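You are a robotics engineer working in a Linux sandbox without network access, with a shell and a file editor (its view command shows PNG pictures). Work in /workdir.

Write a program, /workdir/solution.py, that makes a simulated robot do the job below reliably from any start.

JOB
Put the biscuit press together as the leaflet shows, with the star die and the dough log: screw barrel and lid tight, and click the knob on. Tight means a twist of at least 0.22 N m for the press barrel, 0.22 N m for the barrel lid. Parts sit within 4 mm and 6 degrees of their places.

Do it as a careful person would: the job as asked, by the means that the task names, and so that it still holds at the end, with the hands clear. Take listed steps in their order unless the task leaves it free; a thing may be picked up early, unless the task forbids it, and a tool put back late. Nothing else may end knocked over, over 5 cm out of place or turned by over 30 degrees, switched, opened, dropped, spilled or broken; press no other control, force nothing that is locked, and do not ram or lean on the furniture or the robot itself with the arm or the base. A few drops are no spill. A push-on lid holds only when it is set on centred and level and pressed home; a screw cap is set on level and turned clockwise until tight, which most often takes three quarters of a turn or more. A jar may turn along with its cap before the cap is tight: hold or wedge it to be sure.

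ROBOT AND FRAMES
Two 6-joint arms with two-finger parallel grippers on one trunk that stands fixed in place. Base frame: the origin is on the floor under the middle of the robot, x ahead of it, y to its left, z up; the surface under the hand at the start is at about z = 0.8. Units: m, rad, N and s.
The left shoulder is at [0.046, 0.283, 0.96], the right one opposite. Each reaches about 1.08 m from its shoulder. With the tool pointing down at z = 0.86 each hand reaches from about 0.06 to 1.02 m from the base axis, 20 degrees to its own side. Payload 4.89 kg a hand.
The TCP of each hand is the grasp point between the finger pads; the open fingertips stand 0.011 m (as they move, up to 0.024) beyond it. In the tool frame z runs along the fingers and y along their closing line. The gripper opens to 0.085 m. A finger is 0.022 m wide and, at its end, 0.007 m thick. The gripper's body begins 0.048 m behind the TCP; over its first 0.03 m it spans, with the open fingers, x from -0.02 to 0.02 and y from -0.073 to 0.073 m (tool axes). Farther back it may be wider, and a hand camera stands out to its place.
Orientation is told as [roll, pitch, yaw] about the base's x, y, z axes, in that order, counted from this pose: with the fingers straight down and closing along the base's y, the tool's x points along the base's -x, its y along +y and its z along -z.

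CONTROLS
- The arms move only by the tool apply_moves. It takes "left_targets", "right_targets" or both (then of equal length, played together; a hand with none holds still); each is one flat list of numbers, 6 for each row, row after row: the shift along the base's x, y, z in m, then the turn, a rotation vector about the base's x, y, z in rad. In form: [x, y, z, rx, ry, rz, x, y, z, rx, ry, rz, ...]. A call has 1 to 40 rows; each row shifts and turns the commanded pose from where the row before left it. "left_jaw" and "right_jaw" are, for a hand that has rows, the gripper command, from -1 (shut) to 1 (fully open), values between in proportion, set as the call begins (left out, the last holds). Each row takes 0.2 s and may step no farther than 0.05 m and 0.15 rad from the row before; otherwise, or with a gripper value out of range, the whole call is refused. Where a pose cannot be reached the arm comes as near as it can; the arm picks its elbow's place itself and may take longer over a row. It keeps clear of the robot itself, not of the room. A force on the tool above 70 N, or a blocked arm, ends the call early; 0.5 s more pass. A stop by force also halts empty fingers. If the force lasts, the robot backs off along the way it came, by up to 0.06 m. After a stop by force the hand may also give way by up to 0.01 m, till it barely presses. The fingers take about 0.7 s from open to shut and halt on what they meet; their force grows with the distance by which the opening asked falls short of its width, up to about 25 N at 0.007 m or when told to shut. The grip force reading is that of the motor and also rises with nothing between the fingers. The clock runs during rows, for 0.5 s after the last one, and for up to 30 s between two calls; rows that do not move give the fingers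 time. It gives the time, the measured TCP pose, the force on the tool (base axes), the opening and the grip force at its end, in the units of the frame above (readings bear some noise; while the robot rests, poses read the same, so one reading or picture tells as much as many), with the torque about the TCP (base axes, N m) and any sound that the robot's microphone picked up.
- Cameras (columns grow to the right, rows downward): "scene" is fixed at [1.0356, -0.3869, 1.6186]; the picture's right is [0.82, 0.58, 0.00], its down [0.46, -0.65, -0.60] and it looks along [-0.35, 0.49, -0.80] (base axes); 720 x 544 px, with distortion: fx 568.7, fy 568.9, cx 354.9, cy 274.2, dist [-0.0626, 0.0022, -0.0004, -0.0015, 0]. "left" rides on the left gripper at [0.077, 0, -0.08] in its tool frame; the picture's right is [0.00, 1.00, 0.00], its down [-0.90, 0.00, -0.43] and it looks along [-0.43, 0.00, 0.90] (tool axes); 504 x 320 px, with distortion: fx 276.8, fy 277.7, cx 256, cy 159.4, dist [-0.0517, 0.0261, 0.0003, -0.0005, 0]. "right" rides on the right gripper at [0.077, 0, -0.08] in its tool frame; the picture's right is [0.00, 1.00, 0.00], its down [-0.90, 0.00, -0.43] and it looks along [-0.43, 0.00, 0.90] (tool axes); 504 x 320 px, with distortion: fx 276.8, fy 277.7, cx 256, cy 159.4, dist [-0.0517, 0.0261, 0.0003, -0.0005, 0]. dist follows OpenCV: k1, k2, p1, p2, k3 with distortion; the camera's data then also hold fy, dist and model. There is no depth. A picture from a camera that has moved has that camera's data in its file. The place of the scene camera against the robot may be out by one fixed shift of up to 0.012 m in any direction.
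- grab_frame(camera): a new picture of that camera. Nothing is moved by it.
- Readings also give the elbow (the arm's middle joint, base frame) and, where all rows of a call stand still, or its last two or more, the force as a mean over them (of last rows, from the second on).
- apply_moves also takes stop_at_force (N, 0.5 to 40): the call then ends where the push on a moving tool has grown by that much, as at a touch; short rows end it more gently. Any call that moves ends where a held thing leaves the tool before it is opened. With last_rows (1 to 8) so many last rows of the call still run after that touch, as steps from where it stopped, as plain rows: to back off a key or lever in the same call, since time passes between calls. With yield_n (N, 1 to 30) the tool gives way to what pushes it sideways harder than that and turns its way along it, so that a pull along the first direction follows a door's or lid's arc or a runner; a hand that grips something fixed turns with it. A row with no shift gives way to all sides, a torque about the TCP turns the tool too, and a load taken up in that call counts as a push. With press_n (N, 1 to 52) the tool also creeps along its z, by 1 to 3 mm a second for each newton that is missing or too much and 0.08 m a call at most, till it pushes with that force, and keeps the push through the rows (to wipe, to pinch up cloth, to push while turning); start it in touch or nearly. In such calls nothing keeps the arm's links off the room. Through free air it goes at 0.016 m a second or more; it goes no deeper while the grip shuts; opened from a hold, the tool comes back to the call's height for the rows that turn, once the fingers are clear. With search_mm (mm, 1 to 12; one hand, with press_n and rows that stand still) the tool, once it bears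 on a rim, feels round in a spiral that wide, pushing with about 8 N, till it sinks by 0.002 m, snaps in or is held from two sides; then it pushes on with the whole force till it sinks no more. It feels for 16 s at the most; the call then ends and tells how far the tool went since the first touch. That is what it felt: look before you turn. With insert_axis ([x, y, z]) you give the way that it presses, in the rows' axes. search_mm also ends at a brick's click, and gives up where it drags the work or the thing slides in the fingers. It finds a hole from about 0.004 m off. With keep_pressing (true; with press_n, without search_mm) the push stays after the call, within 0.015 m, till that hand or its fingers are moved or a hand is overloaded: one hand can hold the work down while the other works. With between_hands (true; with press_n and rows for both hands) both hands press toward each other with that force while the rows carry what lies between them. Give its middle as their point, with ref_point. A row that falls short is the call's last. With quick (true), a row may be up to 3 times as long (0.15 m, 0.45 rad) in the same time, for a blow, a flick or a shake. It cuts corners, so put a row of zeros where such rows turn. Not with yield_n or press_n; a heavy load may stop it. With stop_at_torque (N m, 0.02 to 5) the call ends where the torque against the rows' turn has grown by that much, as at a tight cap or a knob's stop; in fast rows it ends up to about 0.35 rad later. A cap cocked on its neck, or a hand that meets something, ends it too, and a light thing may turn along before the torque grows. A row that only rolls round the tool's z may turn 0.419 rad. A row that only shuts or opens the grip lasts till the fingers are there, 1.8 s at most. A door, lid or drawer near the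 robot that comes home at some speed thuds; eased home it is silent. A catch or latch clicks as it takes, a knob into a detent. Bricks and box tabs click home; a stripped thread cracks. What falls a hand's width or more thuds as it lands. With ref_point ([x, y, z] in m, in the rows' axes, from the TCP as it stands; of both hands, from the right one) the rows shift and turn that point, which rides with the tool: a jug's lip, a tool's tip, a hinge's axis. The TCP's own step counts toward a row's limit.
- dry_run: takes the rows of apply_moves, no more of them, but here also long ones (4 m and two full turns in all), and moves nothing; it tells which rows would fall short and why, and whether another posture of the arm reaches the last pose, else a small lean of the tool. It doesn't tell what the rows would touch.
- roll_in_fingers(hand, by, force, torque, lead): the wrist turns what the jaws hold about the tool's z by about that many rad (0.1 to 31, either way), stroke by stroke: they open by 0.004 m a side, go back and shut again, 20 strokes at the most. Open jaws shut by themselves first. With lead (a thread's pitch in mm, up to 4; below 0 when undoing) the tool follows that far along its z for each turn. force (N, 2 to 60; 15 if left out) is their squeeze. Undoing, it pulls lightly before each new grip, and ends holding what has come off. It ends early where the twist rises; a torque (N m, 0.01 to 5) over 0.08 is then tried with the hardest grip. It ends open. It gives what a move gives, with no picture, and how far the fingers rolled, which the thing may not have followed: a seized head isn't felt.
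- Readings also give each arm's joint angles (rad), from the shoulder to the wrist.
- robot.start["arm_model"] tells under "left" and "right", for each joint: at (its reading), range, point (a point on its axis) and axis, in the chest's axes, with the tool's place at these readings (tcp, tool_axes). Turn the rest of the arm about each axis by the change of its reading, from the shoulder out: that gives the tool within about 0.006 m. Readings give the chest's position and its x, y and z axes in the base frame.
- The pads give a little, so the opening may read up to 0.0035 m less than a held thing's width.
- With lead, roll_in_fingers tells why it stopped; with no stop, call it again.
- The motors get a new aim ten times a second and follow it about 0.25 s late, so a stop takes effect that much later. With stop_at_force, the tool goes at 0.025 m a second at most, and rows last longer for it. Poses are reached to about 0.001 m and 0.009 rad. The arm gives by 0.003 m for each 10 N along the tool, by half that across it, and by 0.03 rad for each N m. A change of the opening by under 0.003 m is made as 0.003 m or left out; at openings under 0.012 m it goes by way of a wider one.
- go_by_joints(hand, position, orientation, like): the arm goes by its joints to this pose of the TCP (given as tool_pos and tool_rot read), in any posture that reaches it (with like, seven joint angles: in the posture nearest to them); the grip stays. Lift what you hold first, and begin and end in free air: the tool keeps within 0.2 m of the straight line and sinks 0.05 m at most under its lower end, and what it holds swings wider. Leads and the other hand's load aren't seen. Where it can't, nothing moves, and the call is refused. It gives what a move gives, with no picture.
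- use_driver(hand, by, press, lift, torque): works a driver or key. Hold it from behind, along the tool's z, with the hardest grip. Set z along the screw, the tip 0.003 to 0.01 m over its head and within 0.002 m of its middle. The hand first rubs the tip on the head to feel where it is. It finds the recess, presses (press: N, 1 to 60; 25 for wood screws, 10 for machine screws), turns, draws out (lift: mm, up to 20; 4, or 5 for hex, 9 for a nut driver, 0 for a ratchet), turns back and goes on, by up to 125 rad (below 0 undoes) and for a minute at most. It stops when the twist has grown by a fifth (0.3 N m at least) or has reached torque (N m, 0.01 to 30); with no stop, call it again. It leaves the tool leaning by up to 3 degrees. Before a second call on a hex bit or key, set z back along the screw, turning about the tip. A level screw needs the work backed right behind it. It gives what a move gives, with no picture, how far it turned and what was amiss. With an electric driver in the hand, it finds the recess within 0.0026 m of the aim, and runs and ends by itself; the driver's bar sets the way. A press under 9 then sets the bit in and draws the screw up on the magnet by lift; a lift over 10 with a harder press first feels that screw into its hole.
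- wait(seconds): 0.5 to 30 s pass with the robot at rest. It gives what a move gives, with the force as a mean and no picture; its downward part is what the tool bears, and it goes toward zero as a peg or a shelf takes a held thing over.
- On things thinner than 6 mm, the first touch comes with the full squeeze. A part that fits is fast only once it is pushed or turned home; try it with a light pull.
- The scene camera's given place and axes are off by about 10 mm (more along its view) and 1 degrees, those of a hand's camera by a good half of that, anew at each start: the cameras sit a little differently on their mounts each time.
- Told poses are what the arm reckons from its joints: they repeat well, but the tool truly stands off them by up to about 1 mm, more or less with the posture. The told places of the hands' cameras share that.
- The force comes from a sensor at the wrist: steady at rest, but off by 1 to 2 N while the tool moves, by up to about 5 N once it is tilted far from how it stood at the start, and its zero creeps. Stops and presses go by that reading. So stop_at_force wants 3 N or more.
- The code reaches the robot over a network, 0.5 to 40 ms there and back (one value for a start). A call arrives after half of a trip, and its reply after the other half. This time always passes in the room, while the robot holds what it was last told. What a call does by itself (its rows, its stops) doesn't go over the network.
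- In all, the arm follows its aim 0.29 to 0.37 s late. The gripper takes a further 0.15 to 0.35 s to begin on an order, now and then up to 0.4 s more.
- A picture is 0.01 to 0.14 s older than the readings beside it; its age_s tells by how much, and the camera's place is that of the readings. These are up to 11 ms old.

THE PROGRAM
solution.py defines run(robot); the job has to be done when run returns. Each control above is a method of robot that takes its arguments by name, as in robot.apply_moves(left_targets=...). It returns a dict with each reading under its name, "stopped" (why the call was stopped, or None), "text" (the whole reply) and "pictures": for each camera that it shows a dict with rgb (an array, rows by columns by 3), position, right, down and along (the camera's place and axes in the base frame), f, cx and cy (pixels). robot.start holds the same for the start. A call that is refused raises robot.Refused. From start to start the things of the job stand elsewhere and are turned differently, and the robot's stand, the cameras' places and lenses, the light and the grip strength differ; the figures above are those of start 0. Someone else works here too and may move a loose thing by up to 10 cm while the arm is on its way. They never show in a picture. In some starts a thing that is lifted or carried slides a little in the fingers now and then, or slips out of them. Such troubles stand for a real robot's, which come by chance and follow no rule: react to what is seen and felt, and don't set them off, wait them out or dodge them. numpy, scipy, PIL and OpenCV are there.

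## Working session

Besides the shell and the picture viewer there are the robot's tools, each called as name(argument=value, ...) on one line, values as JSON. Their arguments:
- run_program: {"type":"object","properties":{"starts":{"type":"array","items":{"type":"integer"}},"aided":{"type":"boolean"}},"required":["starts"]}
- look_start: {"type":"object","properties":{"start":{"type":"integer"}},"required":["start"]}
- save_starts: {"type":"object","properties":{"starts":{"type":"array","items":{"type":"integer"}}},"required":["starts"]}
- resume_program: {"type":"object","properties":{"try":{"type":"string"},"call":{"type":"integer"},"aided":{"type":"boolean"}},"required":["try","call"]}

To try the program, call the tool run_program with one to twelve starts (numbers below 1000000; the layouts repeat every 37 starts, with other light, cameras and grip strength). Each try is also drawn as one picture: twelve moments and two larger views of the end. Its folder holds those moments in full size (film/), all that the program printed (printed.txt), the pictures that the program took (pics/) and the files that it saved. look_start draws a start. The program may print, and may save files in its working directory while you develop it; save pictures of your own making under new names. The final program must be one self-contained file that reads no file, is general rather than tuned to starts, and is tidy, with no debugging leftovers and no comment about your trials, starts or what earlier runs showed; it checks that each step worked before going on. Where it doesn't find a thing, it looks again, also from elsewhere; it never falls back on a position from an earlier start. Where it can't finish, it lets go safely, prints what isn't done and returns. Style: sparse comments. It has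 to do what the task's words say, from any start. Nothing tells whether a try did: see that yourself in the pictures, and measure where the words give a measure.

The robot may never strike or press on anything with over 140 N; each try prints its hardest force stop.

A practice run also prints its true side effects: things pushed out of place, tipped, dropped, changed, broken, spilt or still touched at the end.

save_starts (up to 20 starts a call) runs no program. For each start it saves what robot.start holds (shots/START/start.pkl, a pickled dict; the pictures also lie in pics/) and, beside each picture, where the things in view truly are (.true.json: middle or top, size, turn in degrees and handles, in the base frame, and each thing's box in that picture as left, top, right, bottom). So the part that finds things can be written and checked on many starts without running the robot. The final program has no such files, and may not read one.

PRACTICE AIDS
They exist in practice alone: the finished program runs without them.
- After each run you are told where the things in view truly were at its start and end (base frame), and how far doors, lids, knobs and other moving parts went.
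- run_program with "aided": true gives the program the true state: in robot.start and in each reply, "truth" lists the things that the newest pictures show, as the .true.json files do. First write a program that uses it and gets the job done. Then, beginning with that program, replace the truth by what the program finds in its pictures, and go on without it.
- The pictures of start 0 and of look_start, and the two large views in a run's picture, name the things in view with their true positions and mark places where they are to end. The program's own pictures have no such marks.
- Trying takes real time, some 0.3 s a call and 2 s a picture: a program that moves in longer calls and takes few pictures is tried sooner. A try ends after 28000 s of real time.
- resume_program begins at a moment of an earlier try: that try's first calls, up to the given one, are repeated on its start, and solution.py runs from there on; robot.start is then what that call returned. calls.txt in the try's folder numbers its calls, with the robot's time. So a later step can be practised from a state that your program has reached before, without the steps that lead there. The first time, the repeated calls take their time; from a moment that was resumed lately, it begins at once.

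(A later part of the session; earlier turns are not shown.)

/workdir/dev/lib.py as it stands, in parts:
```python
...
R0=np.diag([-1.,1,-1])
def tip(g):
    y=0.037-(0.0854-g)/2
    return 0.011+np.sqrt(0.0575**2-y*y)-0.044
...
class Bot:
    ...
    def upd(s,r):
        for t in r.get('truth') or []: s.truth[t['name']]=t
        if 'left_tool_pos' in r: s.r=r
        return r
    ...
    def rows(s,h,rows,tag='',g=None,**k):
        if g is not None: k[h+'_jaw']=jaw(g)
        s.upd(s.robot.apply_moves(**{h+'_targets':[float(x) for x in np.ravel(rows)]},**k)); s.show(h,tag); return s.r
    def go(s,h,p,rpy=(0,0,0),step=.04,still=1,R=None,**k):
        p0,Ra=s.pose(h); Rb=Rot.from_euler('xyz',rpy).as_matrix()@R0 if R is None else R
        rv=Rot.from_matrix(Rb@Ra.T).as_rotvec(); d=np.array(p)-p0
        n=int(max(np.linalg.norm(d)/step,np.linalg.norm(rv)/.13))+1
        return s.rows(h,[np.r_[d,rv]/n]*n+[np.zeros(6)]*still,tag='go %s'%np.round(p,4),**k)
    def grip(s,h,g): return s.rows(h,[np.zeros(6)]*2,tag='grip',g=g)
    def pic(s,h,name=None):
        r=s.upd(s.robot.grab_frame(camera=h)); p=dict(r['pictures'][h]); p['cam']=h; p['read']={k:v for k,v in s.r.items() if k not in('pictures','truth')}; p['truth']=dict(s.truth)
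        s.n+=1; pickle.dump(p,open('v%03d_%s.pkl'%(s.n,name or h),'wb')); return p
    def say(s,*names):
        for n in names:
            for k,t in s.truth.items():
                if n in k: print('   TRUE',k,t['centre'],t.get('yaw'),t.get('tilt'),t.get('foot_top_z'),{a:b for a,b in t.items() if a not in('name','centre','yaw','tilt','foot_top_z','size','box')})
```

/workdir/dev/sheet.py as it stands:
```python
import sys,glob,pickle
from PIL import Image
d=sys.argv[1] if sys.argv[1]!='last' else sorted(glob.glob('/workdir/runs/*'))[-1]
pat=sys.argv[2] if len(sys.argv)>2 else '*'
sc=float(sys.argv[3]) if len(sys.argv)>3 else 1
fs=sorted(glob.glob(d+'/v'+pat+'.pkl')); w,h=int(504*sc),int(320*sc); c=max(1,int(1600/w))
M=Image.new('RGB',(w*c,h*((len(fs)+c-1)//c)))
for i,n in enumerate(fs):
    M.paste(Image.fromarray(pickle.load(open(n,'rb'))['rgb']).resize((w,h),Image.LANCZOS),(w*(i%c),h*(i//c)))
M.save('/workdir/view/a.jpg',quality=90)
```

```bash
cd /workdir; d=$(ls -d runs/* | tail -1); echo $d; grep -v "^go.*\[\]$" $d/log.txt | sed 's/the force on the tool changed.*//; s/\[0.66, 0.0[0-9]*, /[/' | cut -c1-260; python3 dev/sheet.py last '*' .79
```

```text
runs/010_start0
roll t 117.8 left [0.6605, 0.0201, 0.9546] [0.0, -0.002, -2.494] F [-0.25, -0.97, 0.68] T [0.15, -0.03, -0.01] gap 0.0728 0.0 ['fingers rolled: 0.297', 'strokes: 2', 'stopped: the twist at the wrist rose to the torque asked for']
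   TRUE press barrel [0.918] 25.0 0 [0.874, 0.962] {}
   TRUE biscuit press stand [0.849] 90.0 0 [0.812, 0.887] {}
grip t 131.0 right [0.8249, -0.1041, 0.8671] [0.0, -0.002, 0.005] F [0.27, 0.17, 0.91] T [-0.03, 0.05, 0.02] gap 0.0352 1.8 []
   TRUE chilled dough log [0.661, 0.02, 0.999] -128.0 0 [0.974, 1.024] {}
go [0.66 0.02 0.98] t 138.4 right [0.6608, 0.0202, 0.9849] [0.0, -0.002, 0.005] F [-0.1, -0.8, 2.5] T [-0.04, 0.02, 0.0] gap 0.034 13.9 ["stopped in row 14 (right hand): 
   TRUE chilled dough log [0.661, 0.02, 0.954] -128.0 0 [0.929, 0.979] {}
grip t 139.7 right [0.6607, 0.0202, 0.9847] [0.0, -0.002, 0.005] F [0.02, -0.05, 0.37] T [-0.03, -0.02, 0.01] gap 0.05 0.1 []
   TRUE chilled dough log [0.659, 0.021, 0.921] -120.0 0 [0.896, 0.946] {}
grip t 148.3 left [0.7732, 0.2017, 0.8862] [0.0, -0.002, 0.0] F [-0.87, -0.93, 0.98] T [0.14, -0.12, -0.01] gap 0.01 24.8 []
grip t 158.2 left [0.6604, 0.0203, 1.0206] [-0.005, -0.001, -1.574] F [-0.31, -1.06, 1.04] T [0.15, -0.02, -0.01] gap 0.0296 0.0 []
   TRUE press piston [0.983] 165.0 0 [0.946, 1.021] {}
grip t 171.7 left [0.6203, 0.2357, 0.8343] [0.0, -0.002, 1.569] F [-0.01, -1.05, 1.05] T [0.14, 0.0, 0.0] gap 0.0576 24.6 []
go [0.66 0.02 0.96] t 185.7 left [0.6607, 0.0206, 0.9821] [0.0, 0.0, -1.576] F [-0.5, -0.8, 0.4] T [0.17, 0.0, 0.0] gap 0.0576 24.8 ["stopped in row 21 (left hand): 
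roll t 247.8 left [0.9775] [-0.005, -0.004, -1.52] F [-0.03, -0.96, 0.11] T [0.13, -0.01, -0.02] gap 0.0716 0.0 ['fingers rolled: 12.95', 'strokes: 6', 'stopped: the twist at the wrist rose to the torque asked for']
   TRUE barrel lid [0.959] 21.0 0 [0.951, 0.968] {}
   TRUE biscuit press stand [0.849] 89.0 0 [0.812, 0.887] {}
   TRUE press piston [0.983] 164.0 0 [0.946, 1.021] {}
grip t 261.7 left [0.7581, 0.0104, 0.8475] [0.003, -0.002, -2.0] F [-0.39, -0.52, 0.43] T [0.09, -0.05, -0.01] gap 0.038 24.2 []
grip t 271.5 right [0.7963, -0.1762, 0.8398] [-0.002, -0.005, 0.003] F [-0.16, 0.19, 0.53] T [-0.06, -0.07, -0.01] gap 0.0228 24.2 []
grip t 281.4 right [0.6601, 0.02, 1.0001] [-0.002, -0.01, -0.005] F [0.21, 0.8, 0.29] T [-0.12, 0.01, -0.01] gap 0.0452 0.0 []
   TRUE press knob [1.054] 51.0 0 [1.04, 1.069] {}
go [0.66 0.02 1.  ] t 293.6 left [0.6601, 0.0194, 1.0454] [0.0, -0.002, -1.571] F [-0.2, -1.5, 0.8] T [0.17, 0.01, -0.01] gap 0.038 24.8 ["stopped in row 13 (left hand): 
   TRUE press knob [1.025] 51.0 0 [1.01, 1.039] {}
   TRUE press piston [0.983] 164.0 0 [0.946, 1.021] {}
 t 295.1 left [0.6599, 0.0193, 1.0446] [0.002, -0.002, -1.571] F [-0.13, -1.32, 3.08] T [0.17, 0.02, -0.01] gap 0.038 24.4 []
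   TRUE press knob [1.024] 51.0 0 [1.009, 1.038] {}
   TRUE press piston [0.982] 164.0 0 [0.945, 1.02] {}
 t 296.6 left [0.6602, 0.0194, 1.0426] [0.002, -0.002, -1.571] F [-0.06, -1.4, 3.57] T [0.18, 0.01, -0.01] gap 0.038 25.1 []
   TRUE press knob [1.022] 51.0 0 [1.007, 1.037] {}
   TRUE press piston [0.981] 164.0 0 [0.943, 1.018] {}
 t 298.2 left [0.6603, 0.0194, 1.0408] [0.002, -0.002, -1.571] F [-0.2, -1.42, 3.62] T [0.22, 0.01, -0.02] gap 0.038 25.4 []
   TRUE press knob [1.02] 51.0 0 [1.006, 1.035] {}
   TRUE press piston [0.979] 164.0 0 [0.941, 1.016] {}
 t 299.7 left [0.6605, 0.0192, 1.0392] [0.002, -0.002, -1.571] F [-0.32, -1.58, 3.84] T [0.23, 0.01, -0.02] gap 0.038 24.3 []
   TRUE press knob [1.018] 51.0 0 [1.004, 1.033] {}
   TRUE press piston [0.977] 164.0 0 [0.94, 1.015] {}
 t 301.2 left [0.6605, 0.0193, 1.0378] [0.002, -0.002, -1.571] F [-0.22, -2.01, 5.16] T [0.22, 0.01, -0.02] gap 0.038 24.4 []
   TRUE press knob [1.017] 51.0 0 [1.002, 1.031] {}
   TRUE press piston [0.976] 164.0 0 [0.938, 1.013] {}
 t 302.7 left [0.6605, 0.0196, 1.0362] [0.002, -0.002, -1.571] F [-0.41, -1.74, 6.68] T [0.28, 0.0, -0.01] gap 0.038 24.7 []
   TRUE press knob [1.016] 51.0 0 [1.001, 1.03] {}
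   TRUE press piston [0.974] 164.0 0 [0.937, 1.012] {}
 t 304.2 left [0.6607, 0.0192, 1.0352] [0.004, -0.002, -1.571] F [-0.39, -1.71, 8.82] T [0.26, 0.02, -0.02] gap 0.038 25.3 []
   TRUE press knob [0.661, 0.02, 1.015] 51.0 0 [1.0, 1.029] {}
   TRUE press piston [0.973] 164.0 0 [0.936, 1.011] {}
 t 305.8 left [0.6603, 0.0195, 1.0339] [0.004, -0.002, -1.571] F [-0.14, -2.04, 9.97] T [0.27, -0.03, -0.01] gap 0.038 24.4 []
   TRUE press knob [1.013] 51.0 0 [0.999, 1.028] {}
   TRUE press piston [0.972] 164.0 0 [0.934, 1.009] {}
 t 307.3 left [0.6603, 0.0193, 1.0325] [0.004, -0.002, -1.571] F [-0.39, -1.66, 10.84] T [0.24, 0.0, -0.01] gap 0.038 24.8 []
   TRUE press knob [1.012] 51.0 0 [0.997, 1.026] {}
   TRUE press piston [0.971] 164.0 0 [0.933, 1.008] {}
 t 308.8 left [0.6608, 0.0194, 1.0307] [0.004, -0.002, -1.571] F [-0.54, -1.53, 12.1] T [0.24, -0.01, 0.0] gap 0.038 25.0 []
   TRUE press knob [0.661, 0.02, 1.01] 51.0 0 [0.996, 1.025] {}
   TRUE press piston [0.969] 164.0 0 [0.931, 1.006] {}
 t 310.3 left [0.6604, 0.0198, 1.0294] [0.006, -0.004, -1.571] F [-0.21, -2.11, 12.68] T [0.22, 0.01, -0.01] gap 0.038 24.8 []
   TRUE press knob [1.009] 51.0 0 [0.994, 1.024] {}
   TRUE press piston [0.968] 164.0 0 [0.93, 1.005] {}
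 t 311.9 left [0.6607, 0.0195, 1.0281] [0.006, -0.002, -1.571] F [-0.67, -1.61, 13.87] T [0.25, 0.02, 0.0] gap 0.038 25.2 []
   TRUE press knob [0.661, 0.02, 1.007] 51.0 0 [0.993, 1.022] {}
   TRUE press piston [0.966] 164.0 0 [0.929, 1.004] {}
 t 313.4 left [0.6604, 0.0194, 1.0267] [0.007, -0.001, -1.571] F [-0.05, -1.36, 14.74] T [0.21, 0.06, 0.01] gap 0.038 24.8 []
   TRUE press knob [1.006] 51.0 0 [0.991, 1.021] {}
   TRUE press piston [0.965] 164.0 0 [0.927, 1.002] {}
 t 314.9 left [0.6609, 0.0192, 1.0255] [0.005, -0.003, -1.571] F [-0.28, -1.24, 15.5] T [0.23, 0.06, 0.0] gap 0.038 24.4 []
   TRUE press knob [0.661, 0.02, 1.005] 51.0 0 [0.99, 1.019] {}
   TRUE press piston [0.661, 0.019, 0.964] 164.0 0 [0.926, 1.001] {}
grip t 318.3 left [0.6609, 0.019, 1.0286] [0.005, -0.003, -1.571] F [-0.48, -1.05, 1.34] T [0.17, -0.1, -0.01] gap 0.056 0.1 []
   TRUE press knob [0.661, 0.02, 1.015] 51.0 0 [1.0, 1.029] {}
   TRUE press piston [0.661, 0.02, 0.973] 164.0 0 [0.936, 1.011] {}
```

View /workdir/view/a.jpg

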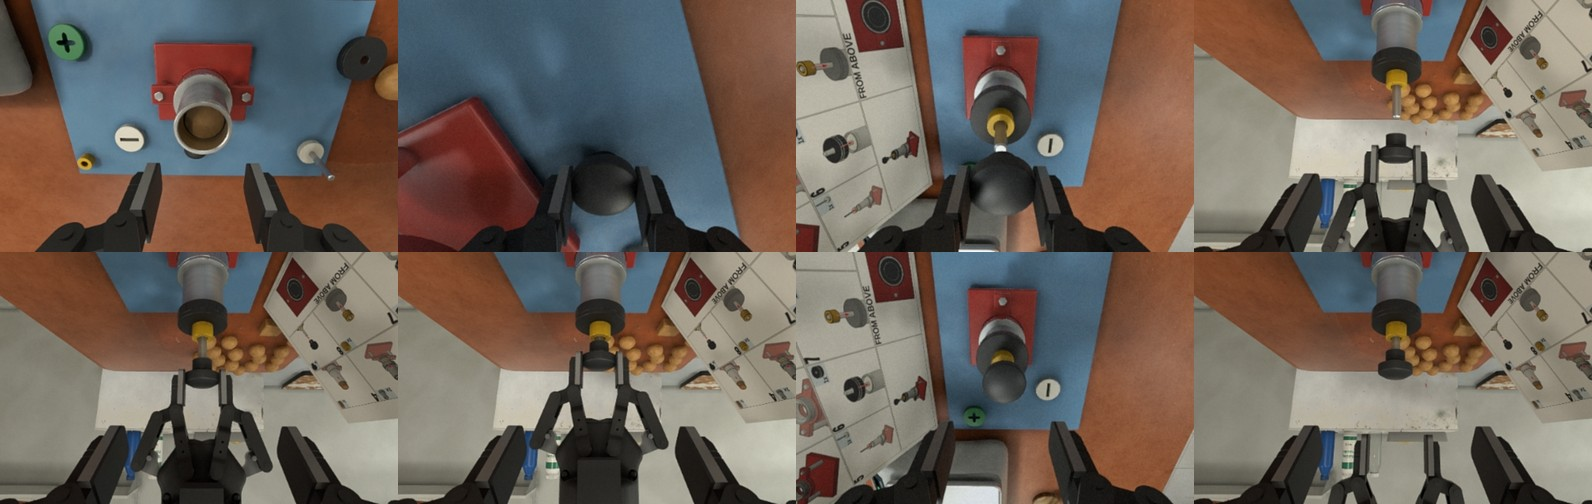

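```bash
cd /workdir; grep -i -n "click\|sound\|hear" runs/*/log.txt | cut -c1-500; grep "stopped in row 13" runs/010_start0/log.txt; tail -42 runs/010_start0/calls.txt | head -14
```

```text
go [0.66 0.02 1.  ] t 293.6 left [0.6601, 0.0194, 1.0454] [0.0, -0.002, -1.571] F [-0.2, -1.5, 0.8] T [0.17, 0.01, -0.01] gap 0.038 24.8 ["stopped in row 13 (left hand): the force on the tool changed by as much as was asked; the commanded pose now lies on the row's line, as far along as the tool got"]
63 249.3 s apply_moves
64 252.6 s apply_moves
65 256.8 s apply_moves
66 259.5 s apply_moves
67 261.7 s apply_moves
68 261.7 s grab_frame
69 263.9 s apply_moves
70 265.8 s apply_moves
71 267.5 s apply_moves
72 269.8 s apply_moves
73 271.5 s apply_moves
74 273.6 s apply_moves
75 275.8 s apply_moves
76 279.7 s apply_moves
```

```bash
cd /workdir; tail -8 runs/010_start0/calls.txt | head -4; grep -n "293.6\|286\.\|28[1-9]\.\|29[0-2]\." runs/010_start0/calls.txt; cat > solution.py <<'E'
import sys; sys.path.insert(0,'/workdir/dev')
from lib import *
def run(robot):
    b=Bot(robot); Z=np.zeros(6)
    b.upd(robot.wait(seconds=.5))
    h='left'
    for f in range(12):
        r=b.rows(h,[[0,0,-.003,0,0,0],Z,Z,Z]); k,p=b.truth['press knob'],b.truth['press piston']; print(k['foot_top_z'],p['foot_top_z'])
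        if 'click' in r['text']: print(r['text'],r.keys()); break
E
```

```text
97 311.9 s apply_moves
98 313.4 s apply_moves
99 314.9 s apply_moves
100 314.9 s grab_frame
77:77 281.4 s apply_moves
78:78 282.7 s apply_moves
79:79 286.2 s apply_moves
80:80 288.6 s apply_moves
81:81 290.5 s apply_moves
82:82 290.5 s grab_frame
83:83 290.5 s grab_frame
84:84 293.6 s apply_moves
85:85 293.6 s grab_frame
```

resume_program(try="runs/010_start0", call=99, aided=true)

```text
start 0: the program ran to its end; ended at 336 s after 13 calls; force stops 0; side effects: bp dough broken; bp collar is still touched; bp knob is still touched; picture: runs/011_start0/film.png
truly, at the start (base frame, m): biscuit press stand middle [0.66, 0.02, 0.849], turned 90.0 degrees; star die middle [0.685, -0.16, 0.818], turned 90.0 degrees; chilled dough log middle [0.825, -0.104, 0.837], turned -128.0 degrees; press piston middle [0.773, 0.202, 0.849], turned -105.0 degrees; stop collar middle [0.796, -0.176, 0.82], turned 1.0 degrees; press barrel middle [0.615, 0.155, 0.856], turned 90.0 degrees; barrel lid middle [0.621, 0.237, 0.82], turned -97.0 degrees; press knob middle [0.758, 0.011, 0.826], turned 26.0 degrees; flower die middle [0.605, -0.16, 0.818], turned 90.0 degrees; ribbon die middle [0.75, -0.095, 0.818], turned 90.0 degrees; weighing scale middle [0.512, -0.4, 0.858], turned -90.0 degrees; press leaflet middle [0.425, 0.01, 0.933], turned 90.0 degrees; dough ball middle [0.653, 0.305, 0.82]; small blue board middle [0.69, 0.02, 0.806], turned 90.0 degrees; dough ball middle [0.647, 0.383, 0.82]; dough block middle [0.475, 0.309, 0.811]
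truly, at the end (base frame, m): biscuit press stand middle [0.66, 0.02, 0.849], turned 89.0 degrees; chilled dough log middle [0.659, 0.021, 0.916], turned -121.0 degrees; press piston middle [0.66, 0.02, 0.973], turned 162.0 degrees; stop collar middle [0.661, 0.02, 0.976], turned -5.0 degrees; press barrel middle [0.66, 0.02, 0.918], turned 19.0 degrees; barrel lid middle [0.66, 0.02, 0.959], turned 21.0 degrees; press knob middle [0.66, 0.02, 1.013], turned 48.0 degrees; small blue board middle [0.69, 0.02, 0.806], turned 90.0 degrees; ribbon die middle [0.75, -0.095, 0.818], turned 90.0 degrees; press leaflet middle [0.425, 0.01, 0.933], turned 90.0 degrees; flower die middle [0.605, -0.16, 0.818], turned 90.0 degrees; dough ball middle [0.653, 0.305, 0.82]; dough block middle [0.475, 0.309, 0.811]; dough ball middle [0.647, 0.383, 0.82]; weighing scale middle [0.512, -0.4, 0.858], turned -90.0 degrees; dough ball middle [0.578, 0.393, 0.817]
```

```bash
cd /workdir; d=$(ls -d runs/* | tail -1); echo $d; cat $d/log.txt | grep -v "^left_\|^right_\|^chest" | cut -c1-260
```

```text
runs/011_start0
 t 317.4 left [0.6611, 0.019, 1.0282] [0.012, -0.005, -1.571] F [-0.57, -1.3, 25.61] T [0.14, -0.07, -0.02] gap 0.0376 24.1 ['heard: snap']
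[0.998, 1.027] [0.934, 1.01]
 t 318.9 left [0.6609, 0.0192, 1.0247] [0.012, -0.005, -1.571] F [-0.6, -1.29, 26.85] T [0.13, -0.03, -0.01] gap 0.0376 24.0 []
[0.998, 1.027] [0.935, 1.01]
 t 320.5 left [0.6604, 0.019, 1.0217] [0.014, -0.005, -1.571] F [0.24, -0.94, 26.69] T [0.13, -0.03, -0.02] gap 0.0376 24.7 []
[0.998, 1.027] [0.935, 1.01]
 t 322.0 left [0.6609, 0.019, 1.019] [0.012, -0.005, -1.57] F [-0.4, -1.0, 26.6] T [0.14, -0.06, 0.0] gap 0.0376 24.2 []
[0.998, 1.027] [0.935, 1.01]
 t 323.5 left [0.6611, 0.019, 1.0159] [0.012, -0.005, -1.57] F [-0.68, -0.92, 26.11] T [0.12, -0.08, -0.01] gap 0.0372 23.4 []
[0.998, 1.027] [0.935, 1.01]
 t 325.0 left [0.6608, 0.0187, 1.013] [0.012, -0.005, -1.57] F [-0.03, -0.85, 26.09] T [0.14, -0.06, 0.0] gap 0.0372 23.7 []
[0.998, 1.027] [0.935, 1.01]
 t 326.6 left [0.6609, 0.0187, 1.01] [0.012, -0.005, -1.57] F [-0.34, -0.75, 26.07] T [0.1, -0.04, 0.0] gap 0.0372 23.4 []
[0.998, 1.027] [0.935, 1.01]
 t 328.8 left [0.6605, 0.0195, 1.0002] [0.007, 0.0, -1.571] F [0.15, -1.4, 16.52] T [0.2, 0.03, -0.01] gap 0.0396 15.5 []
[0.998, 1.027] [0.935, 1.01]
 t 331.0 left [0.6605, 0.0196, 0.9942] [0.007, 0.002, -1.571] F [-0.01, -2.15, 8.27] T [0.2, -0.07, -0.01] gap 0.0348 20.1 []
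[0.998, 1.028] [0.935, 1.01]
 t 332.5 left [0.6605, 0.0195, 0.9941] [0.007, 0.002, -1.571] F [-1.64, -0.74, 14.0] T [0.19, 0.04, 0.0] gap 0.0348 19.8 []
[0.998, 1.027] [0.935, 1.01]
 t 334.0 left [0.6609, 0.0194, 0.9928] [0.012, 0.0, -1.569] F [-0.49, -1.02, 16.87] T [0.2, -0.11, 0.01] gap 0.0344 18.9 []
[0.998, 1.027] [0.935, 1.01]
 t 335.6 left [0.6607, 0.0193, 0.9926] [0.014, 0.0, -1.569] F [-0.17, -0.62, 21.18] T [0.2, -0.08, 0.01] gap 0.0344 19.4 []
[0.998, 1.027] [0.935, 1.01]
```

```bash
cd /workdir
cat > dev/kin.py <<'E'
import numpy as np
from scipy.spatial.transform import Rotation as Rot
UP=np.array([0,0,1.])
class Arm:
    def __init__(s,start,side):
        m=start['arm_model'][side]; P=np.array(m['point']); A=np.array(m['axis'])
        s.sg=-1. if side=='left' else 1.
        s.base=P[0]+[0,0,start['chest position'][2]]
        n=A[1]; fl=lambda v:v-n*(v@n)
        s.l1=np.linalg.norm(fl(P[3]-P[1])); s.l2=np.linalg.norm(fl(P[4]-P[3])); s.l3=np.linalg.norm(fl(P[6]-P[4])-fl(P[6]-P[5]))
        print(side,s.l1,s.l2,[(p-P[0])@n for p in P],(P[6]-P[5])@A[5],(np.array(m['tcp'])-P[5])@np.array(m['tool_axes'][2]))
E
python3 - <<'E'
import sys,pickle; sys.path.insert(0,'/workdir/dev')
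from kin import *
for st in (0,5):
  d=pickle.load(open(f'/workdir/shots/{st}/start.pkl','rb'))
  for s in ('left','right'): Arm(d,s)
E
cat > solution.py <<'E'
import sys; sys.path.insert(0,'/workdir/dev')
from lib import *
def run(robot):
    b=Bot(robot); Z=np.zeros(6)
    b.upd(robot.wait(seconds=.5))
    S=np.array([.66,.02,0]); up=lambda z:S+[0,0,z]
    Y=[0,0,-np.pi/2]
    th=np.radians(82)
    Rv=Rot.from_euler('z',np.pi/2+.1).as_matrix()@Rot.from_euler('y',-th).as_matrix()@R0
    z=Rv[:,2]
    h='right'; c=up(.9965)-z*(tip(.01)-.008)
    b.go(h,c-z*.06+[0,0,.02],R=Rv,g=.04,step=.01); print(b.r['right_joint angles']); b.pic(h)
    b.go(h,c-z*.03,R=Rv); b.go(h,c,R=Rv,step=.01); b.go(h,c,R=Rv); print(b.r['right_joint angles']); b.pic(h); b.grip(h,0); b.pic(h); b.pic('scene'); b.say('piston','collar')
    h='left'
    b.go(h,up(1.0),Y,step=.003,stop_at_force=3); b.pic('right'); b.say('knob','piston')
    for f in range(18):
        r=b.rows(h,[[0,0,-.001,0,0,0],Z,Z,Z]); k,p=b.truth['press knob'],b.truth['press piston']; print(k['foot_top_z'],p['foot_top_z'],r['right_tool_pos'],r['right_ft_force'])
        if 'heard' in r['text'] or p['foot_top_z'][0]<.938: break
    b.pic('right'); b.grip(h,.056); b.go(h,up(1.12),Y); b.grip('right',.04); b.go('right',c-z*.06,R=Rv); b.pic('right'); b.say('knob','piston')
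E
```

```text
left 0.4249947842932997 0.39201604038194726 [np.float64(0.0), np.float64(-0.13796125999999997), np.float64(-0.13796125999999997), np.float64(-0.006977499999999968), np.float64(-0.007041399999999955), np.float64(-0.13404739999999998), np.float64(-0.13415899999999997)] 0.09996027000000002 0.24203289
right 0.4250294303511723 0.3920627106963265 [np.float64(0.0), np.float64(0.13801723), np.float64(0.13801723), np.float64(0.006957859999999976), np.float64(0.006928169999999978), np.float64(0.13399618), np.float64(0.13396137)] -0.09996848999999991 0.24204090000000003
left 0.4250413896475181 0.3920696415615837 [np.float64(0.0), np.float64(-0.13802536999999998), np.float64(-0.13802536999999998), np.float64(-0.006966429999999981), np.float64(-0.007044949999999984), np.float64(-0.13403535), np.float64(-0.13397697999999997)] 0.10000015999999998 0.24201940000000002
right 0.42503049562748435 0.39192770600567006 [np.float64(0.0), np.float64(0.13800243999999998), np.float64(0.13800243999999998), np.float64(0.00696457999999996), np.float64(0.007021719999999985), np.float64(0.1340172), np.float64(0.13397408000000002)] -0.10000372999999999 0.24207047
```

resume_program(try="runs/010_start0", call=83, aided=true)

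```text
start 0: the program ran to its end; ended at 327 s after 29 calls; force stops 0; side effects: none; picture: runs/012_start0/film.png
truly, at the start (base frame, m): biscuit press stand middle [0.66, 0.02, 0.849], turned 90.0 degrees; star die middle [0.685, -0.16, 0.818], turned 90.0 degrees; chilled dough log middle [0.825, -0.104, 0.837], turned -128.0 degrees; press piston middle [0.773, 0.202, 0.849], turned -105.0 degrees; stop collar middle [0.796, -0.176, 0.82], turned 1.0 degrees; press barrel middle [0.615, 0.155, 0.856], turned 90.0 degrees; barrel lid middle [0.621, 0.237, 0.82], turned -97.0 degrees; press knob middle [0.758, 0.011, 0.826], turned 26.0 degrees; flower die middle [0.605, -0.16, 0.818], turned 90.0 degrees; ribbon die middle [0.75, -0.095, 0.818], turned 90.0 degrees; weighing scale middle [0.512, -0.4, 0.858], turned -90.0 degrees; press leaflet middle [0.425, 0.01, 0.933], turned 90.0 degrees; dough ball middle [0.653, 0.305, 0.82]; small blue board middle [0.69, 0.02, 0.806], turned 90.0 degrees; dough ball middle [0.647, 0.383, 0.82]; dough block middle [0.475, 0.309, 0.811]
truly, at the end (base frame, m): biscuit press stand middle [0.66, 0.02, 0.849], turned 89.0 degrees; chilled dough log middle [0.659, 0.021, 0.921], turned -120.0 degrees; press piston middle [0.66, 0.019, 0.983], turned 166.0 degrees; stop collar middle [0.66, 0.02, 0.976], turned -3.0 degrees; press barrel middle [0.66, 0.02, 0.918], turned 19.0 degrees; barrel lid middle [0.66, 0.02, 0.959], turned 21.0 degrees; press knob middle [0.66, 0.019, 1.024], turned 53.0 degrees; ribbon die middle [0.75, -0.095, 0.818], turned 90.0 degrees; small blue board middle [0.69, 0.02, 0.806], turned 90.0 degrees; flower die middle [0.605, -0.16, 0.818], turned 90.0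 degrees; press leaflet middle [0.425, 0.01, 0.933], turned 90.0 degrees; weighing scale middle [0.512, -0.4, 0.858], turned -90.0 degrees; dough ball middle [0.653, 0.305, 0.82]
```

```bash
cd /workdir; d=$(ls -d runs/* | tail -1); echo $d; cat $d/log.txt | sed 's/the force on the tool changed.*got//; s/left \[0.66[0-9]*, 0.0[0-9]*, /[/; s/\[[^[]*-1.57[0-9]*\]//' | cut -c1-220;  python3 dev/sheet.py last '*' 1
```

```text
runs/012_start0
go [ 0.6676 -0.0554  1.0271] t 294.3 right [0.6676, -0.0559, 1.0271] [-0.039, -1.431, 1.709] F [1.6, -5.5, -1.8] T [0.21, 0.03, 0.08] gap 0.04 0.0 []
[-0.014, 0.534, 0.0, 1.581, 1.44, 0.18, -2.258]
go [ 0.6646 -0.0258  1.003 ] t 295.4 right [0.6649, -0.0255, 1.0029] [0.043, -1.435, 1.628] F [1.3, -5.7, -2.1] T [0.24, 0.0, 0.04] gap 0.04 0.1 []
go [0.6616 0.0037 0.9988] t 297.0 right [0.6614, 0.0035, 0.9987] [-0.03, -1.429, 1.702] F [1.5, -5.5, -2.5] T [0.3, 0.01, 0.06] gap 0.04 0.1 []
go [0.6616 0.0037 0.9988] t 298.1 right [0.6615, 0.0035, 0.9987] [0.035, -1.431, 1.637] F [1.3, -5.8, -2.4] T [0.3, 0.0, 0.04] gap 0.04 0.1 []
[0.08, 0.618, 0.0, 1.677, 2.149, 0.14, -1.714]
grip t 299.8 right [0.6615, 0.0035, 0.9987] [0.023, -1.431, 1.648] F [1.37, -5.76, -2.35] T [0.28, -0.01, 0.05] gap 0.01 24.9 []
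   TRUE press piston [0.66, 0.019, 0.984] 164.0 0 [0.946, 1.021] {}
   TRUE stop collar [0.66, 0.02, 0.976] -3.0 0 [0.968, 0.984] {}
go [0.66 0.02 1.  ] t 303.0 [1.0451]  F [-0.1, -1.3, 0.5] T [0.13, -0.01, -0.02] gap 0.038 24.9 ["stopped in row 13 (left hand): "]
   TRUE press knob [0.66, 0.02, 1.025] 51.0 0 [1.01, 1.039] {}
   TRUE press piston [0.66, 0.019, 0.983] 164.0 0 [0.946, 1.021] {}
 t 304.5 [1.045]  F [-0.08, -1.44, 2.11] T [0.11, 0.01, -0.02] gap 0.038 25.3 []
[1.01, 1.039] [0.946, 1.021] [0.6615, 0.0035, 0.9983] [1.6, -5.6, -2.3]
 t 306.0 [1.0446]  F [-0.22, -1.35, 3.79] T [0.16, 0.02, -0.01] gap 0.038 25.1 []
[1.01, 1.039] [0.945, 1.02] [0.6612, 0.0034, 0.9979] [1.8, -5.6, -2.2]
 t 307.6 [1.0445]  F [-0.33, -1.22, 4.63] T [0.15, -0.02, -0.01] gap 0.038 25.3 []
[1.01, 1.039] [0.945, 1.02] [0.6612, 0.0034, 0.9978] [1.8, -5.8, -2.3]
 t 309.1 [1.0442]  F [-0.46, -1.14, 6.07] T [0.18, 0.02, -0.01] gap 0.038 24.8 []
[1.009, 1.038] [0.945, 1.02] [0.6613, 0.0034, 0.9976] [2.0, -5.9, -2.3]
 t 310.6 [1.0442]  F [-0.71, -1.08, 7.75] T [0.13, 0.03, -0.03] gap 0.038 24.6 []
[1.009, 1.038] [0.945, 1.02] [0.6616, 0.0034, 0.9973] [2.4, -5.6, -4.1]
 t 312.1 [1.0441]  F [-0.89, -1.03, 8.52] T [0.15, 0.0, -0.02] gap 0.038 24.9 []
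[1.009, 1.038] [0.945, 1.02] [0.6617, 0.0034, 0.9973] [2.3, -5.8, -4.6]
 t 313.6 [1.044]  F [-0.34, -2.18, 10.12] T [0.12, 0.02, -0.02] gap 0.038 24.7 []
[1.009, 1.038] [0.944, 1.02] [0.6616, 0.0035, 0.9972] [2.2, -5.0, -4.7]
 t 315.1 [1.044]  F [-1.34, -0.99, 12.24] T [0.15, 0.09, -0.02] gap 0.038 24.7 []
[1.009, 1.038] [0.944, 1.02] [0.6616, 0.0034, 0.9972] [2.6, -5.4, -5.2]
 t 316.7 [1.0439]  F [-0.69, -2.23, 13.87] T [0.11, 0.04, -0.02] gap 0.038 24.1 []
[1.008, 1.038] [0.944, 1.02] [0.6616, 0.0035, 0.9971] [2.3, -5.0, -5.3]
 t 318.2 [1.0438]  F [-1.89, -0.73, 15.99] T [0.2, 0.06, -0.03] gap 0.038 25.1 []
[1.008, 1.038] [0.944, 1.02] [0.6616, 0.0034, 0.9971] [2.7, -5.6, -6.0]
 t 319.7 left [0.6598, 0.0192, 1.0428]  F [-1.48, -1.85, 17.12] T [0.14, 0.09, -0.01] gap 0.038 24.8 ['heard: snap']
[1.008, 1.037] [0.944, 1.02] [0.6616, 0.0035, 0.9971] [2.8, -4.5, -5.7]
grip t 322.2 left [0.6599, 0.0191, 1.0445]  F [0.0, -1.07, -0.03] T [0.11, 0.01, -0.01] gap 0.056 0.1 []
go [0.66 0.02 1.12] t 323.5 [1.1101]  F [-0.6, -1.2, -0.1] T [0.15, -0.07, -0.02] gap 0.056 0.0 []
grip t 325.3 right [0.6615, 0.0035, 0.9988] [0.026, -1.431, 1.646] F [1.3, -5.46, -2.2] T [0.25, 0.03, 0.06] gap 0.0396 0.1 []
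go [ 0.6676 -0.0554  1.0071] t 326.6 right [0.6671, -0.0551, 1.0073] [0.029, -1.433, 1.64] F [1.1, -5.4, -1.6] T [0.17, 0.01, 0.02] gap 0.0396 0.1 []
   TRUE press knob [0.66, 0.019, 1.024] 53.0 0 [1.009, 1.038] {}
   TRUE press piston [0.66, 0.019, 0.983] 166.0 0 [0.946, 1.021] {}
```

View /workdir/view/a.jpg

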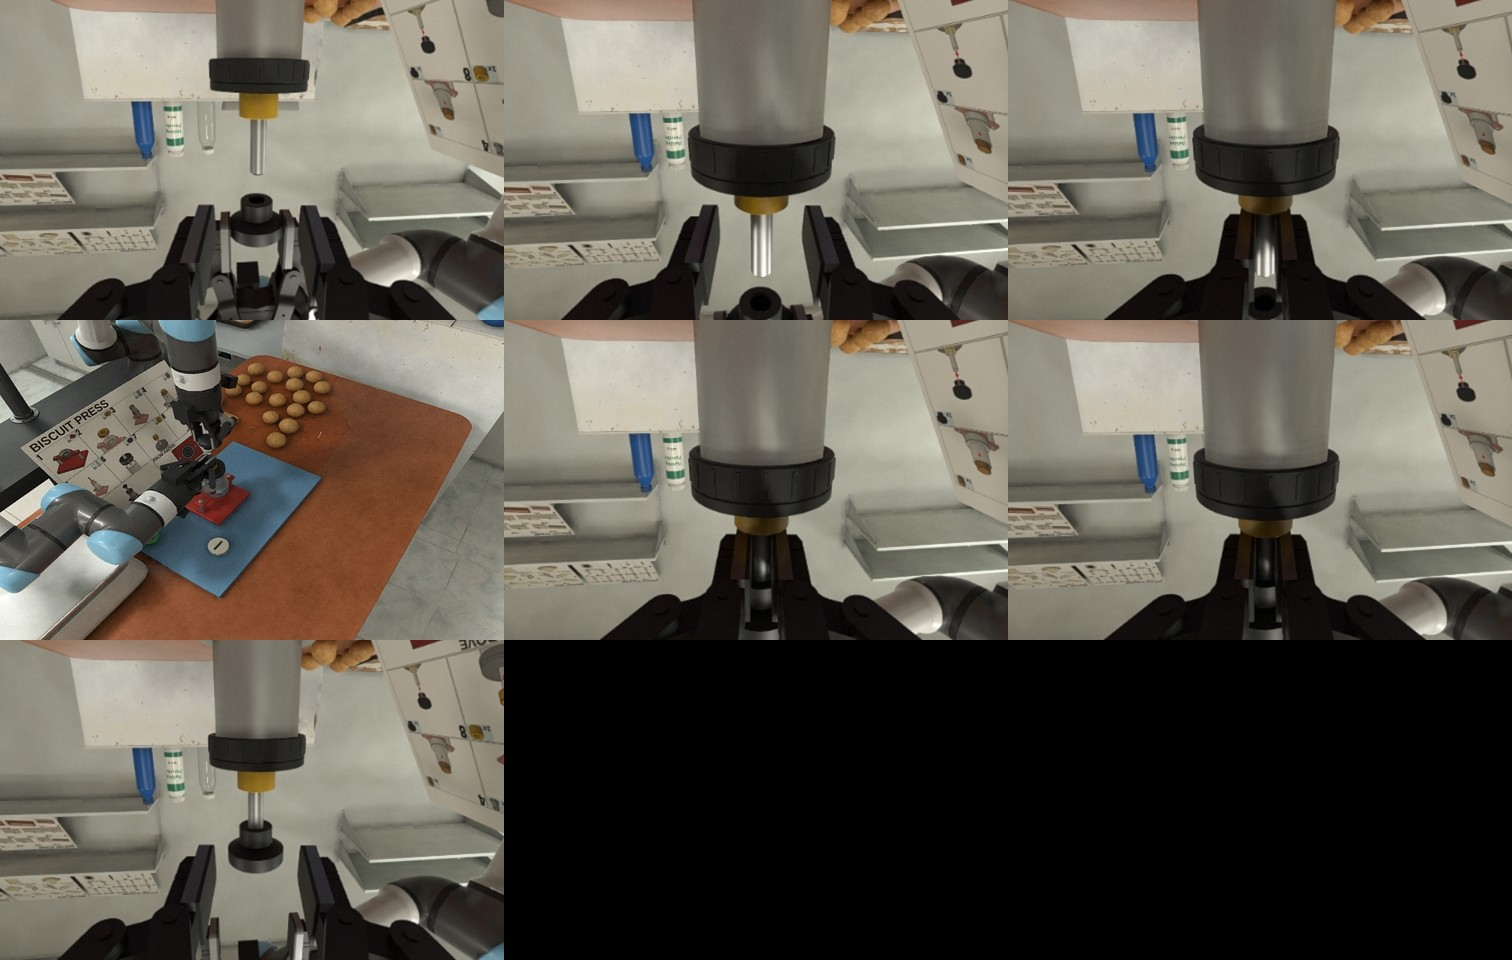

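```bash
cd /workdir
mkdir -p src; cat > src/00_head.py <<'E'
"""Assembles the biscuit press: die, barrel, dough log, piston, lid, collar, knob."""
from dataclasses import dataclass
from itertools import product

import cv2
import numpy as np
from scipy import ndimage
from scipy.spatial.transform import Rotation

X, Y, Z = np.eye(3)
TOOL_DOWN = np.diag([-1.0, 1.0, -1.0])
TABLE = 0.8
MM = 0.001


class Trouble(Exception):
    """A step went wrong in a way that a new look and another try may mend."""


def unit(v):
    v = np.asarray(v, float)
    return v / np.maximum(np.linalg.norm(v, axis=-1, keepdims=True), 1e-12)


def spin(rotvec):
    return Rotation.from_rotvec(rotvec).as_matrix()


def frame(rot=np.eye(3), pos=(0, 0, 0)):
    rot, pos = np.asarray(rot), np.asarray(pos)
    pose = np.zeros(np.broadcast_shapes(rot.shape[:-2], pos.shape[:-1]) + (4, 4))
    pose[..., :3, :3], pose[..., :3, 3], pose[..., 3, 3] = rot, pos, 1
    return pose


def inv(pose):
    return np.linalg.inv(pose)


def carry(pose, points):
    return points @ np.swapaxes(pose[..., :3, :3], -1, -2) + pose[..., None, :3, 3]


def shifted(pose, offset):
    return frame(pos=offset) @ pose


def nudged(pose, step):
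    """The pose after a shift and a turn about its own origin, both in base axes."""
    return frame(spin(step[3:]) @ pose[:3, :3], pose[:3, 3] + step[:3])


def difference(a, b):
    turn = Rotation.from_matrix(b[:3, :3] @ a[:3, :3].T).as_rotvec()
    return np.r_[b[:3, 3] - a[:3, 3], turn]


def angle(a, b):
    return np.arccos(np.clip(np.sum(unit(a) * unit(b), -1), -1, 1))


def heading(yaw):
    return np.stack([np.cos(yaw), np.sin(yaw), np.zeros_like(yaw)], -1)


def turn_between(a, b):
    axis = np.cross(a, b)
    if np.linalg.norm(axis) < 1e-9:
        axis = np.cross(a, X if abs(a[0]) < 0.9 else Y)
    return spin(unit(axis) * angle(a, b))


def along(axis, pos):
    return frame(turn_between(Z, unit(axis)), pos)
E
cat > src/10_arm.py <<'E'


# ---------------------------------------------------------------- the robot's body

OPEN = 0.085
CAMERA_AT = np.array([0.077, 0.0, -0.08])
CAMERA_MOUNT = frame(np.array([[0, 1, 0], [-0.903, 0, -0.43], [-0.43, 0, 0.903]]).T, CAMERA_AT)


def tip_reach(gap):
    """How far the fingertips stand beyond the TCP; the linkage swings them forward as they shut."""
    return np.sqrt(0.0575 ** 2 - (0.037 - (OPEN - gap) / 2) ** 2) - 0.0335


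def beads(a, b, radius, count):
    points = np.linspace(a, b, count)
    return np.concatenate([points, np.full(points.shape[:-1] + (1,), radius)], -1)


def finger_spheres(gap):
    tip, side = tip_reach(gap), gap / 2
    spheres = [beads((x, side + y, tip - MM), (x, side + y + lean, tip - 0.036), MM, 6)
               for x in (-0.01, -0.005, 0, 0.005, 0.01) for y, lean in ((MM, 0), (0.0065, 0.005))]
    knuckle = (side + 0.025, tip - 0.051)
    driver = (0.062 - (OPEN - gap) * 0.06, -0.089 + (OPEN - gap) * 0.28)
    for x in (-1, 1):
        spheres += [beads((x * 0.008, side + 0.01, tip - 0.04), (x * 0.008, *knuckle), 0.006, 3),
                    beads((x * 0.007, *knuckle), (x * 0.007, *driver), 0.007, 5),
                    beads((x * 0.015, side + 0.007, tip - 0.046), (x * 0.015, 0.013, -0.077), 0.005, 5)]
    spheres = np.concatenate(spheres)
    return np.concatenate([spheres, spheres * (1, -1, 1, 1)])


def hand_spheres(gap):
    camera = carry(CAMERA_MOUNT, np.array(list(product((-0.011, 0.011), (-0.011, 0.011), (-0.012,)))))
    return np.concatenate([
        finger_spheres(gap),
        beads((0, -0.024, -0.086), (0, 0.024, -0.086), 0.025, 3),
        beads((0, 0, -0.115), (0, 0, -0.265), 0.043, 6),
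        beads((0.04, 0, -0.12), (0.07, 0, -0.105), 0.014, 3),
        np.c_[camera, np.full(4, 0.018)]])


class Linkage:
    """Closed-form kinematics of one arm, elbow up and wrist as at the start."""

    def __init__(self, model, chest, sign):
        points, across = np.array(model["point"]), np.array(model["axis"][1])
        self.sign = sign
        self.base = points[0] + chest
        self.upper = np.linalg.norm(np.cross(points[3] - points[1], across))
        self.fore = np.linalg.norm(points[4] - points[3])
        self.wrist = np.linalg.norm(points[6] - points[5])
        self.offset = (points[6] - points[0]) @ across
        self.hand = (np.array(model["tcp"]) - points[5]) @ model["tool_axes"][2]
        self.low, self.high = np.delete(model["range"], 2, 0).T + [[0.06], [-0.06]]
        self.low[2], self.low[4], self.high[4] = 0.14, 0.1, 2.65

    def solve(self, pose):
        """Joint angles for tool poses, NaN where there are none."""
        tool_x, tool_z = pose[..., :3, 0], pose[..., :3, 2]
        centre = pose[..., :3, 3] - self.hand * tool_z - self.base
        with np.errstate(invalid="ignore"):
            pan = (np.arctan2(centre[..., 1], centre[..., 0])
                   - np.arcsin(self.offset / np.hypot(centre[..., 0], centre[..., 1])))
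            out, side = heading(pan), heading(pan + np.pi / 2)
            pitch = np.arctan2(-np.sum(tool_z * out, -1), -tool_z[..., 2])
            r = np.sum(centre * out, -1) - self.wrist * np.cos(pitch)
            h = centre[..., 2] + self.wrist * np.sin(pitch)
            elbow = np.arccos((r * r + h * h - self.upper ** 2 - self.fore ** 2) / (2 * self.upper * self.fore))
            lift = np.arctan2(r, h) - np.arctan2(self.fore * np.sin(elbow), self.upper + self.fore * np.cos(elbow))
            back = np.sin(pitch)[..., None] * Z - np.cos(pitch)[..., None] * out
            roll = np.arctan2(np.sum(np.cross(back, tool_x) * tool_z, -1), np.sum(back * tool_x, -1))
            q = np.stack([self.sign * pan, lift, elbow, lift + elbow - pitch,
                          angle(tool_z, self.sign * side), self.sign * roll], -1)
            return np.where(np.all((q > self.low) & (q < self.high), -1)[..., None], q, np.nan)

    def chain(self, q):
        pan, lift, elbow, wrist, bend, roll = (q[..., i, None] for i in range(6))
        out, side = heading(self.sign * pan[..., 0]), heading(self.sign * pan[..., 0] + np.pi / 2)
        pitch = lift + elbow - wrist
        ahead = np.cos(pitch) * out - np.sin(pitch) * Z
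        tool_z = self.sign * side * np.cos(bend) - (np.sin(pitch) * out + np.cos(pitch) * Z) * np.sin(bend)
        tool_x = -ahead * np.cos(roll) - np.cross(tool_z, ahead) * np.sin(self.sign * roll)
        first = self.base + self.upper * (np.sin(lift) * out + np.cos(lift) * Z)
        second = first + self.fore * (np.sin(lift + elbow) * out + np.cos(lift + elbow) * Z)
        tcp = second + self.offset * side + self.wrist * ahead + self.hand * tool_z
        pose = frame(np.stack([tool_x, np.cross(tool_z, tool_x), tool_z], -1), tcp)
        return pose, first, second, self.offset * side, ahead

    def pose(self, q):
        return self.chain(q)[0]

    def spheres(self, q):
        _, elbow, wrist, offset, ahead = self.chain(q)
        links = [beads(self.base + offset, elbow + offset, 0.058, 6),
                 beads(elbow + offset, elbow, 0.068, 3),
                 beads(elbow, wrist, 0.046, 9),
                 beads(wrist - 0.2 * offset, wrist + offset, 0.045, 5),
                 beads(wrist + offset - 0.03 * ahead, wrist + offset + self.wrist * ahead, 0.045, 4)]
        return np.moveaxis(np.concatenate(links), 0, -2)
E
cat > dev/t_kin.py <<'E'
import pickle,glob,json
exec(open('/workdir/src/00_head.py').read()+open('/workdir/src/10_arm.py').read())
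d=pickle.load(open('/workdir/shots/0/start.pkl','rb'))
L={s:Linkage(d['arm_model'][s],np.array(d['chest position']),g) for s,g in(('left',-1),('right',1))}
def proj(p,P):
    R=np.array([p['right'],p['down'],p['along']]); c=(P-p['position'])@R.T; x=c[:,:2]/c[:,2:]; r2=(x**2).sum(1,keepdims=True)
    return x*(1+p['dist'][0]*r2+p['dist'][1]*r2*r2)*p['f']+[p['cx'],p['cy']],c[:,2]
out=[]
for f,crop in (('runs/012_start0/v004_scene.pkl',(0,0,420,380)),('runs/009_start0/v006_right.pkl',(130,60,400,320)),('runs/006_start0/v005_right.pkl',(130,60,400,320))):
    p=pickle.load(open('/workdir/'+f,'rb')); r=p['read']; k=700/(crop[3]-crop[1])
    im=cv2.resize(p['rgb'][crop[1]:crop[3],crop[0]:crop[2],::-1],None,fx=k,fy=k,interpolation=cv2.INTER_CUBIC); im=(255*(im/255)**.6).astype(np.uint8)
    for s in L:
        T=frame(Rotation.from_euler('xyz',r[s+'_tool_rot']).as_matrix()@TOOL_DOWN,r[s+'_tool_pos']); q=L[s].solve(T)
        print(np.round(q-np.delete(r[s+'_joint angles'],2),3),np.abs(L[s].pose(q)-T).max())
        if p['cam']==s: continue
        h=hand_spheres(r[s+'_finger_gap']); S=np.r_[np.c_[carry(T,h[:,:3]),h[:,3]],L[s].spheres(q)]
        uv,z=proj(p,S[:,:3])
        for (u,v),zz,rr in zip(uv,z,S[:,3]):
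            if zz>.03 and abs(u)<2000 and abs(v)<2000: cv2.circle(im,(int((u-crop[0]+.5)*k),int((v-crop[1]+.5)*k)),int(rr*p['f']/zz*k),(0,255,0),1)
    out.append(im)
cv2.imwrite('/workdir/view/a.jpg',np.concatenate(out,1))
E
python3 dev/t_kin.py
```

```text
[ 0.    -0.108  0.159  0.052 -0.    -0.001] 1.1102230246251565e-16
[ 0.001 -0.081  0.128  0.054  0.     0.007] 4.996003610813204e-16
[-0.    -0.097  0.153  0.056  0.001 -0.   ] 2.220446049250313e-16
[ 0.001 -0.089  0.118  0.027  0.001 -0.   ] 3.3306690738754696e-16
[-0.001 -0.095  0.15   0.055  0.     0.001] 2.220446049250313e-16
[ 0.001 -0.088  0.121  0.036  0.001  0.004] 3.3306690738754696e-16
```

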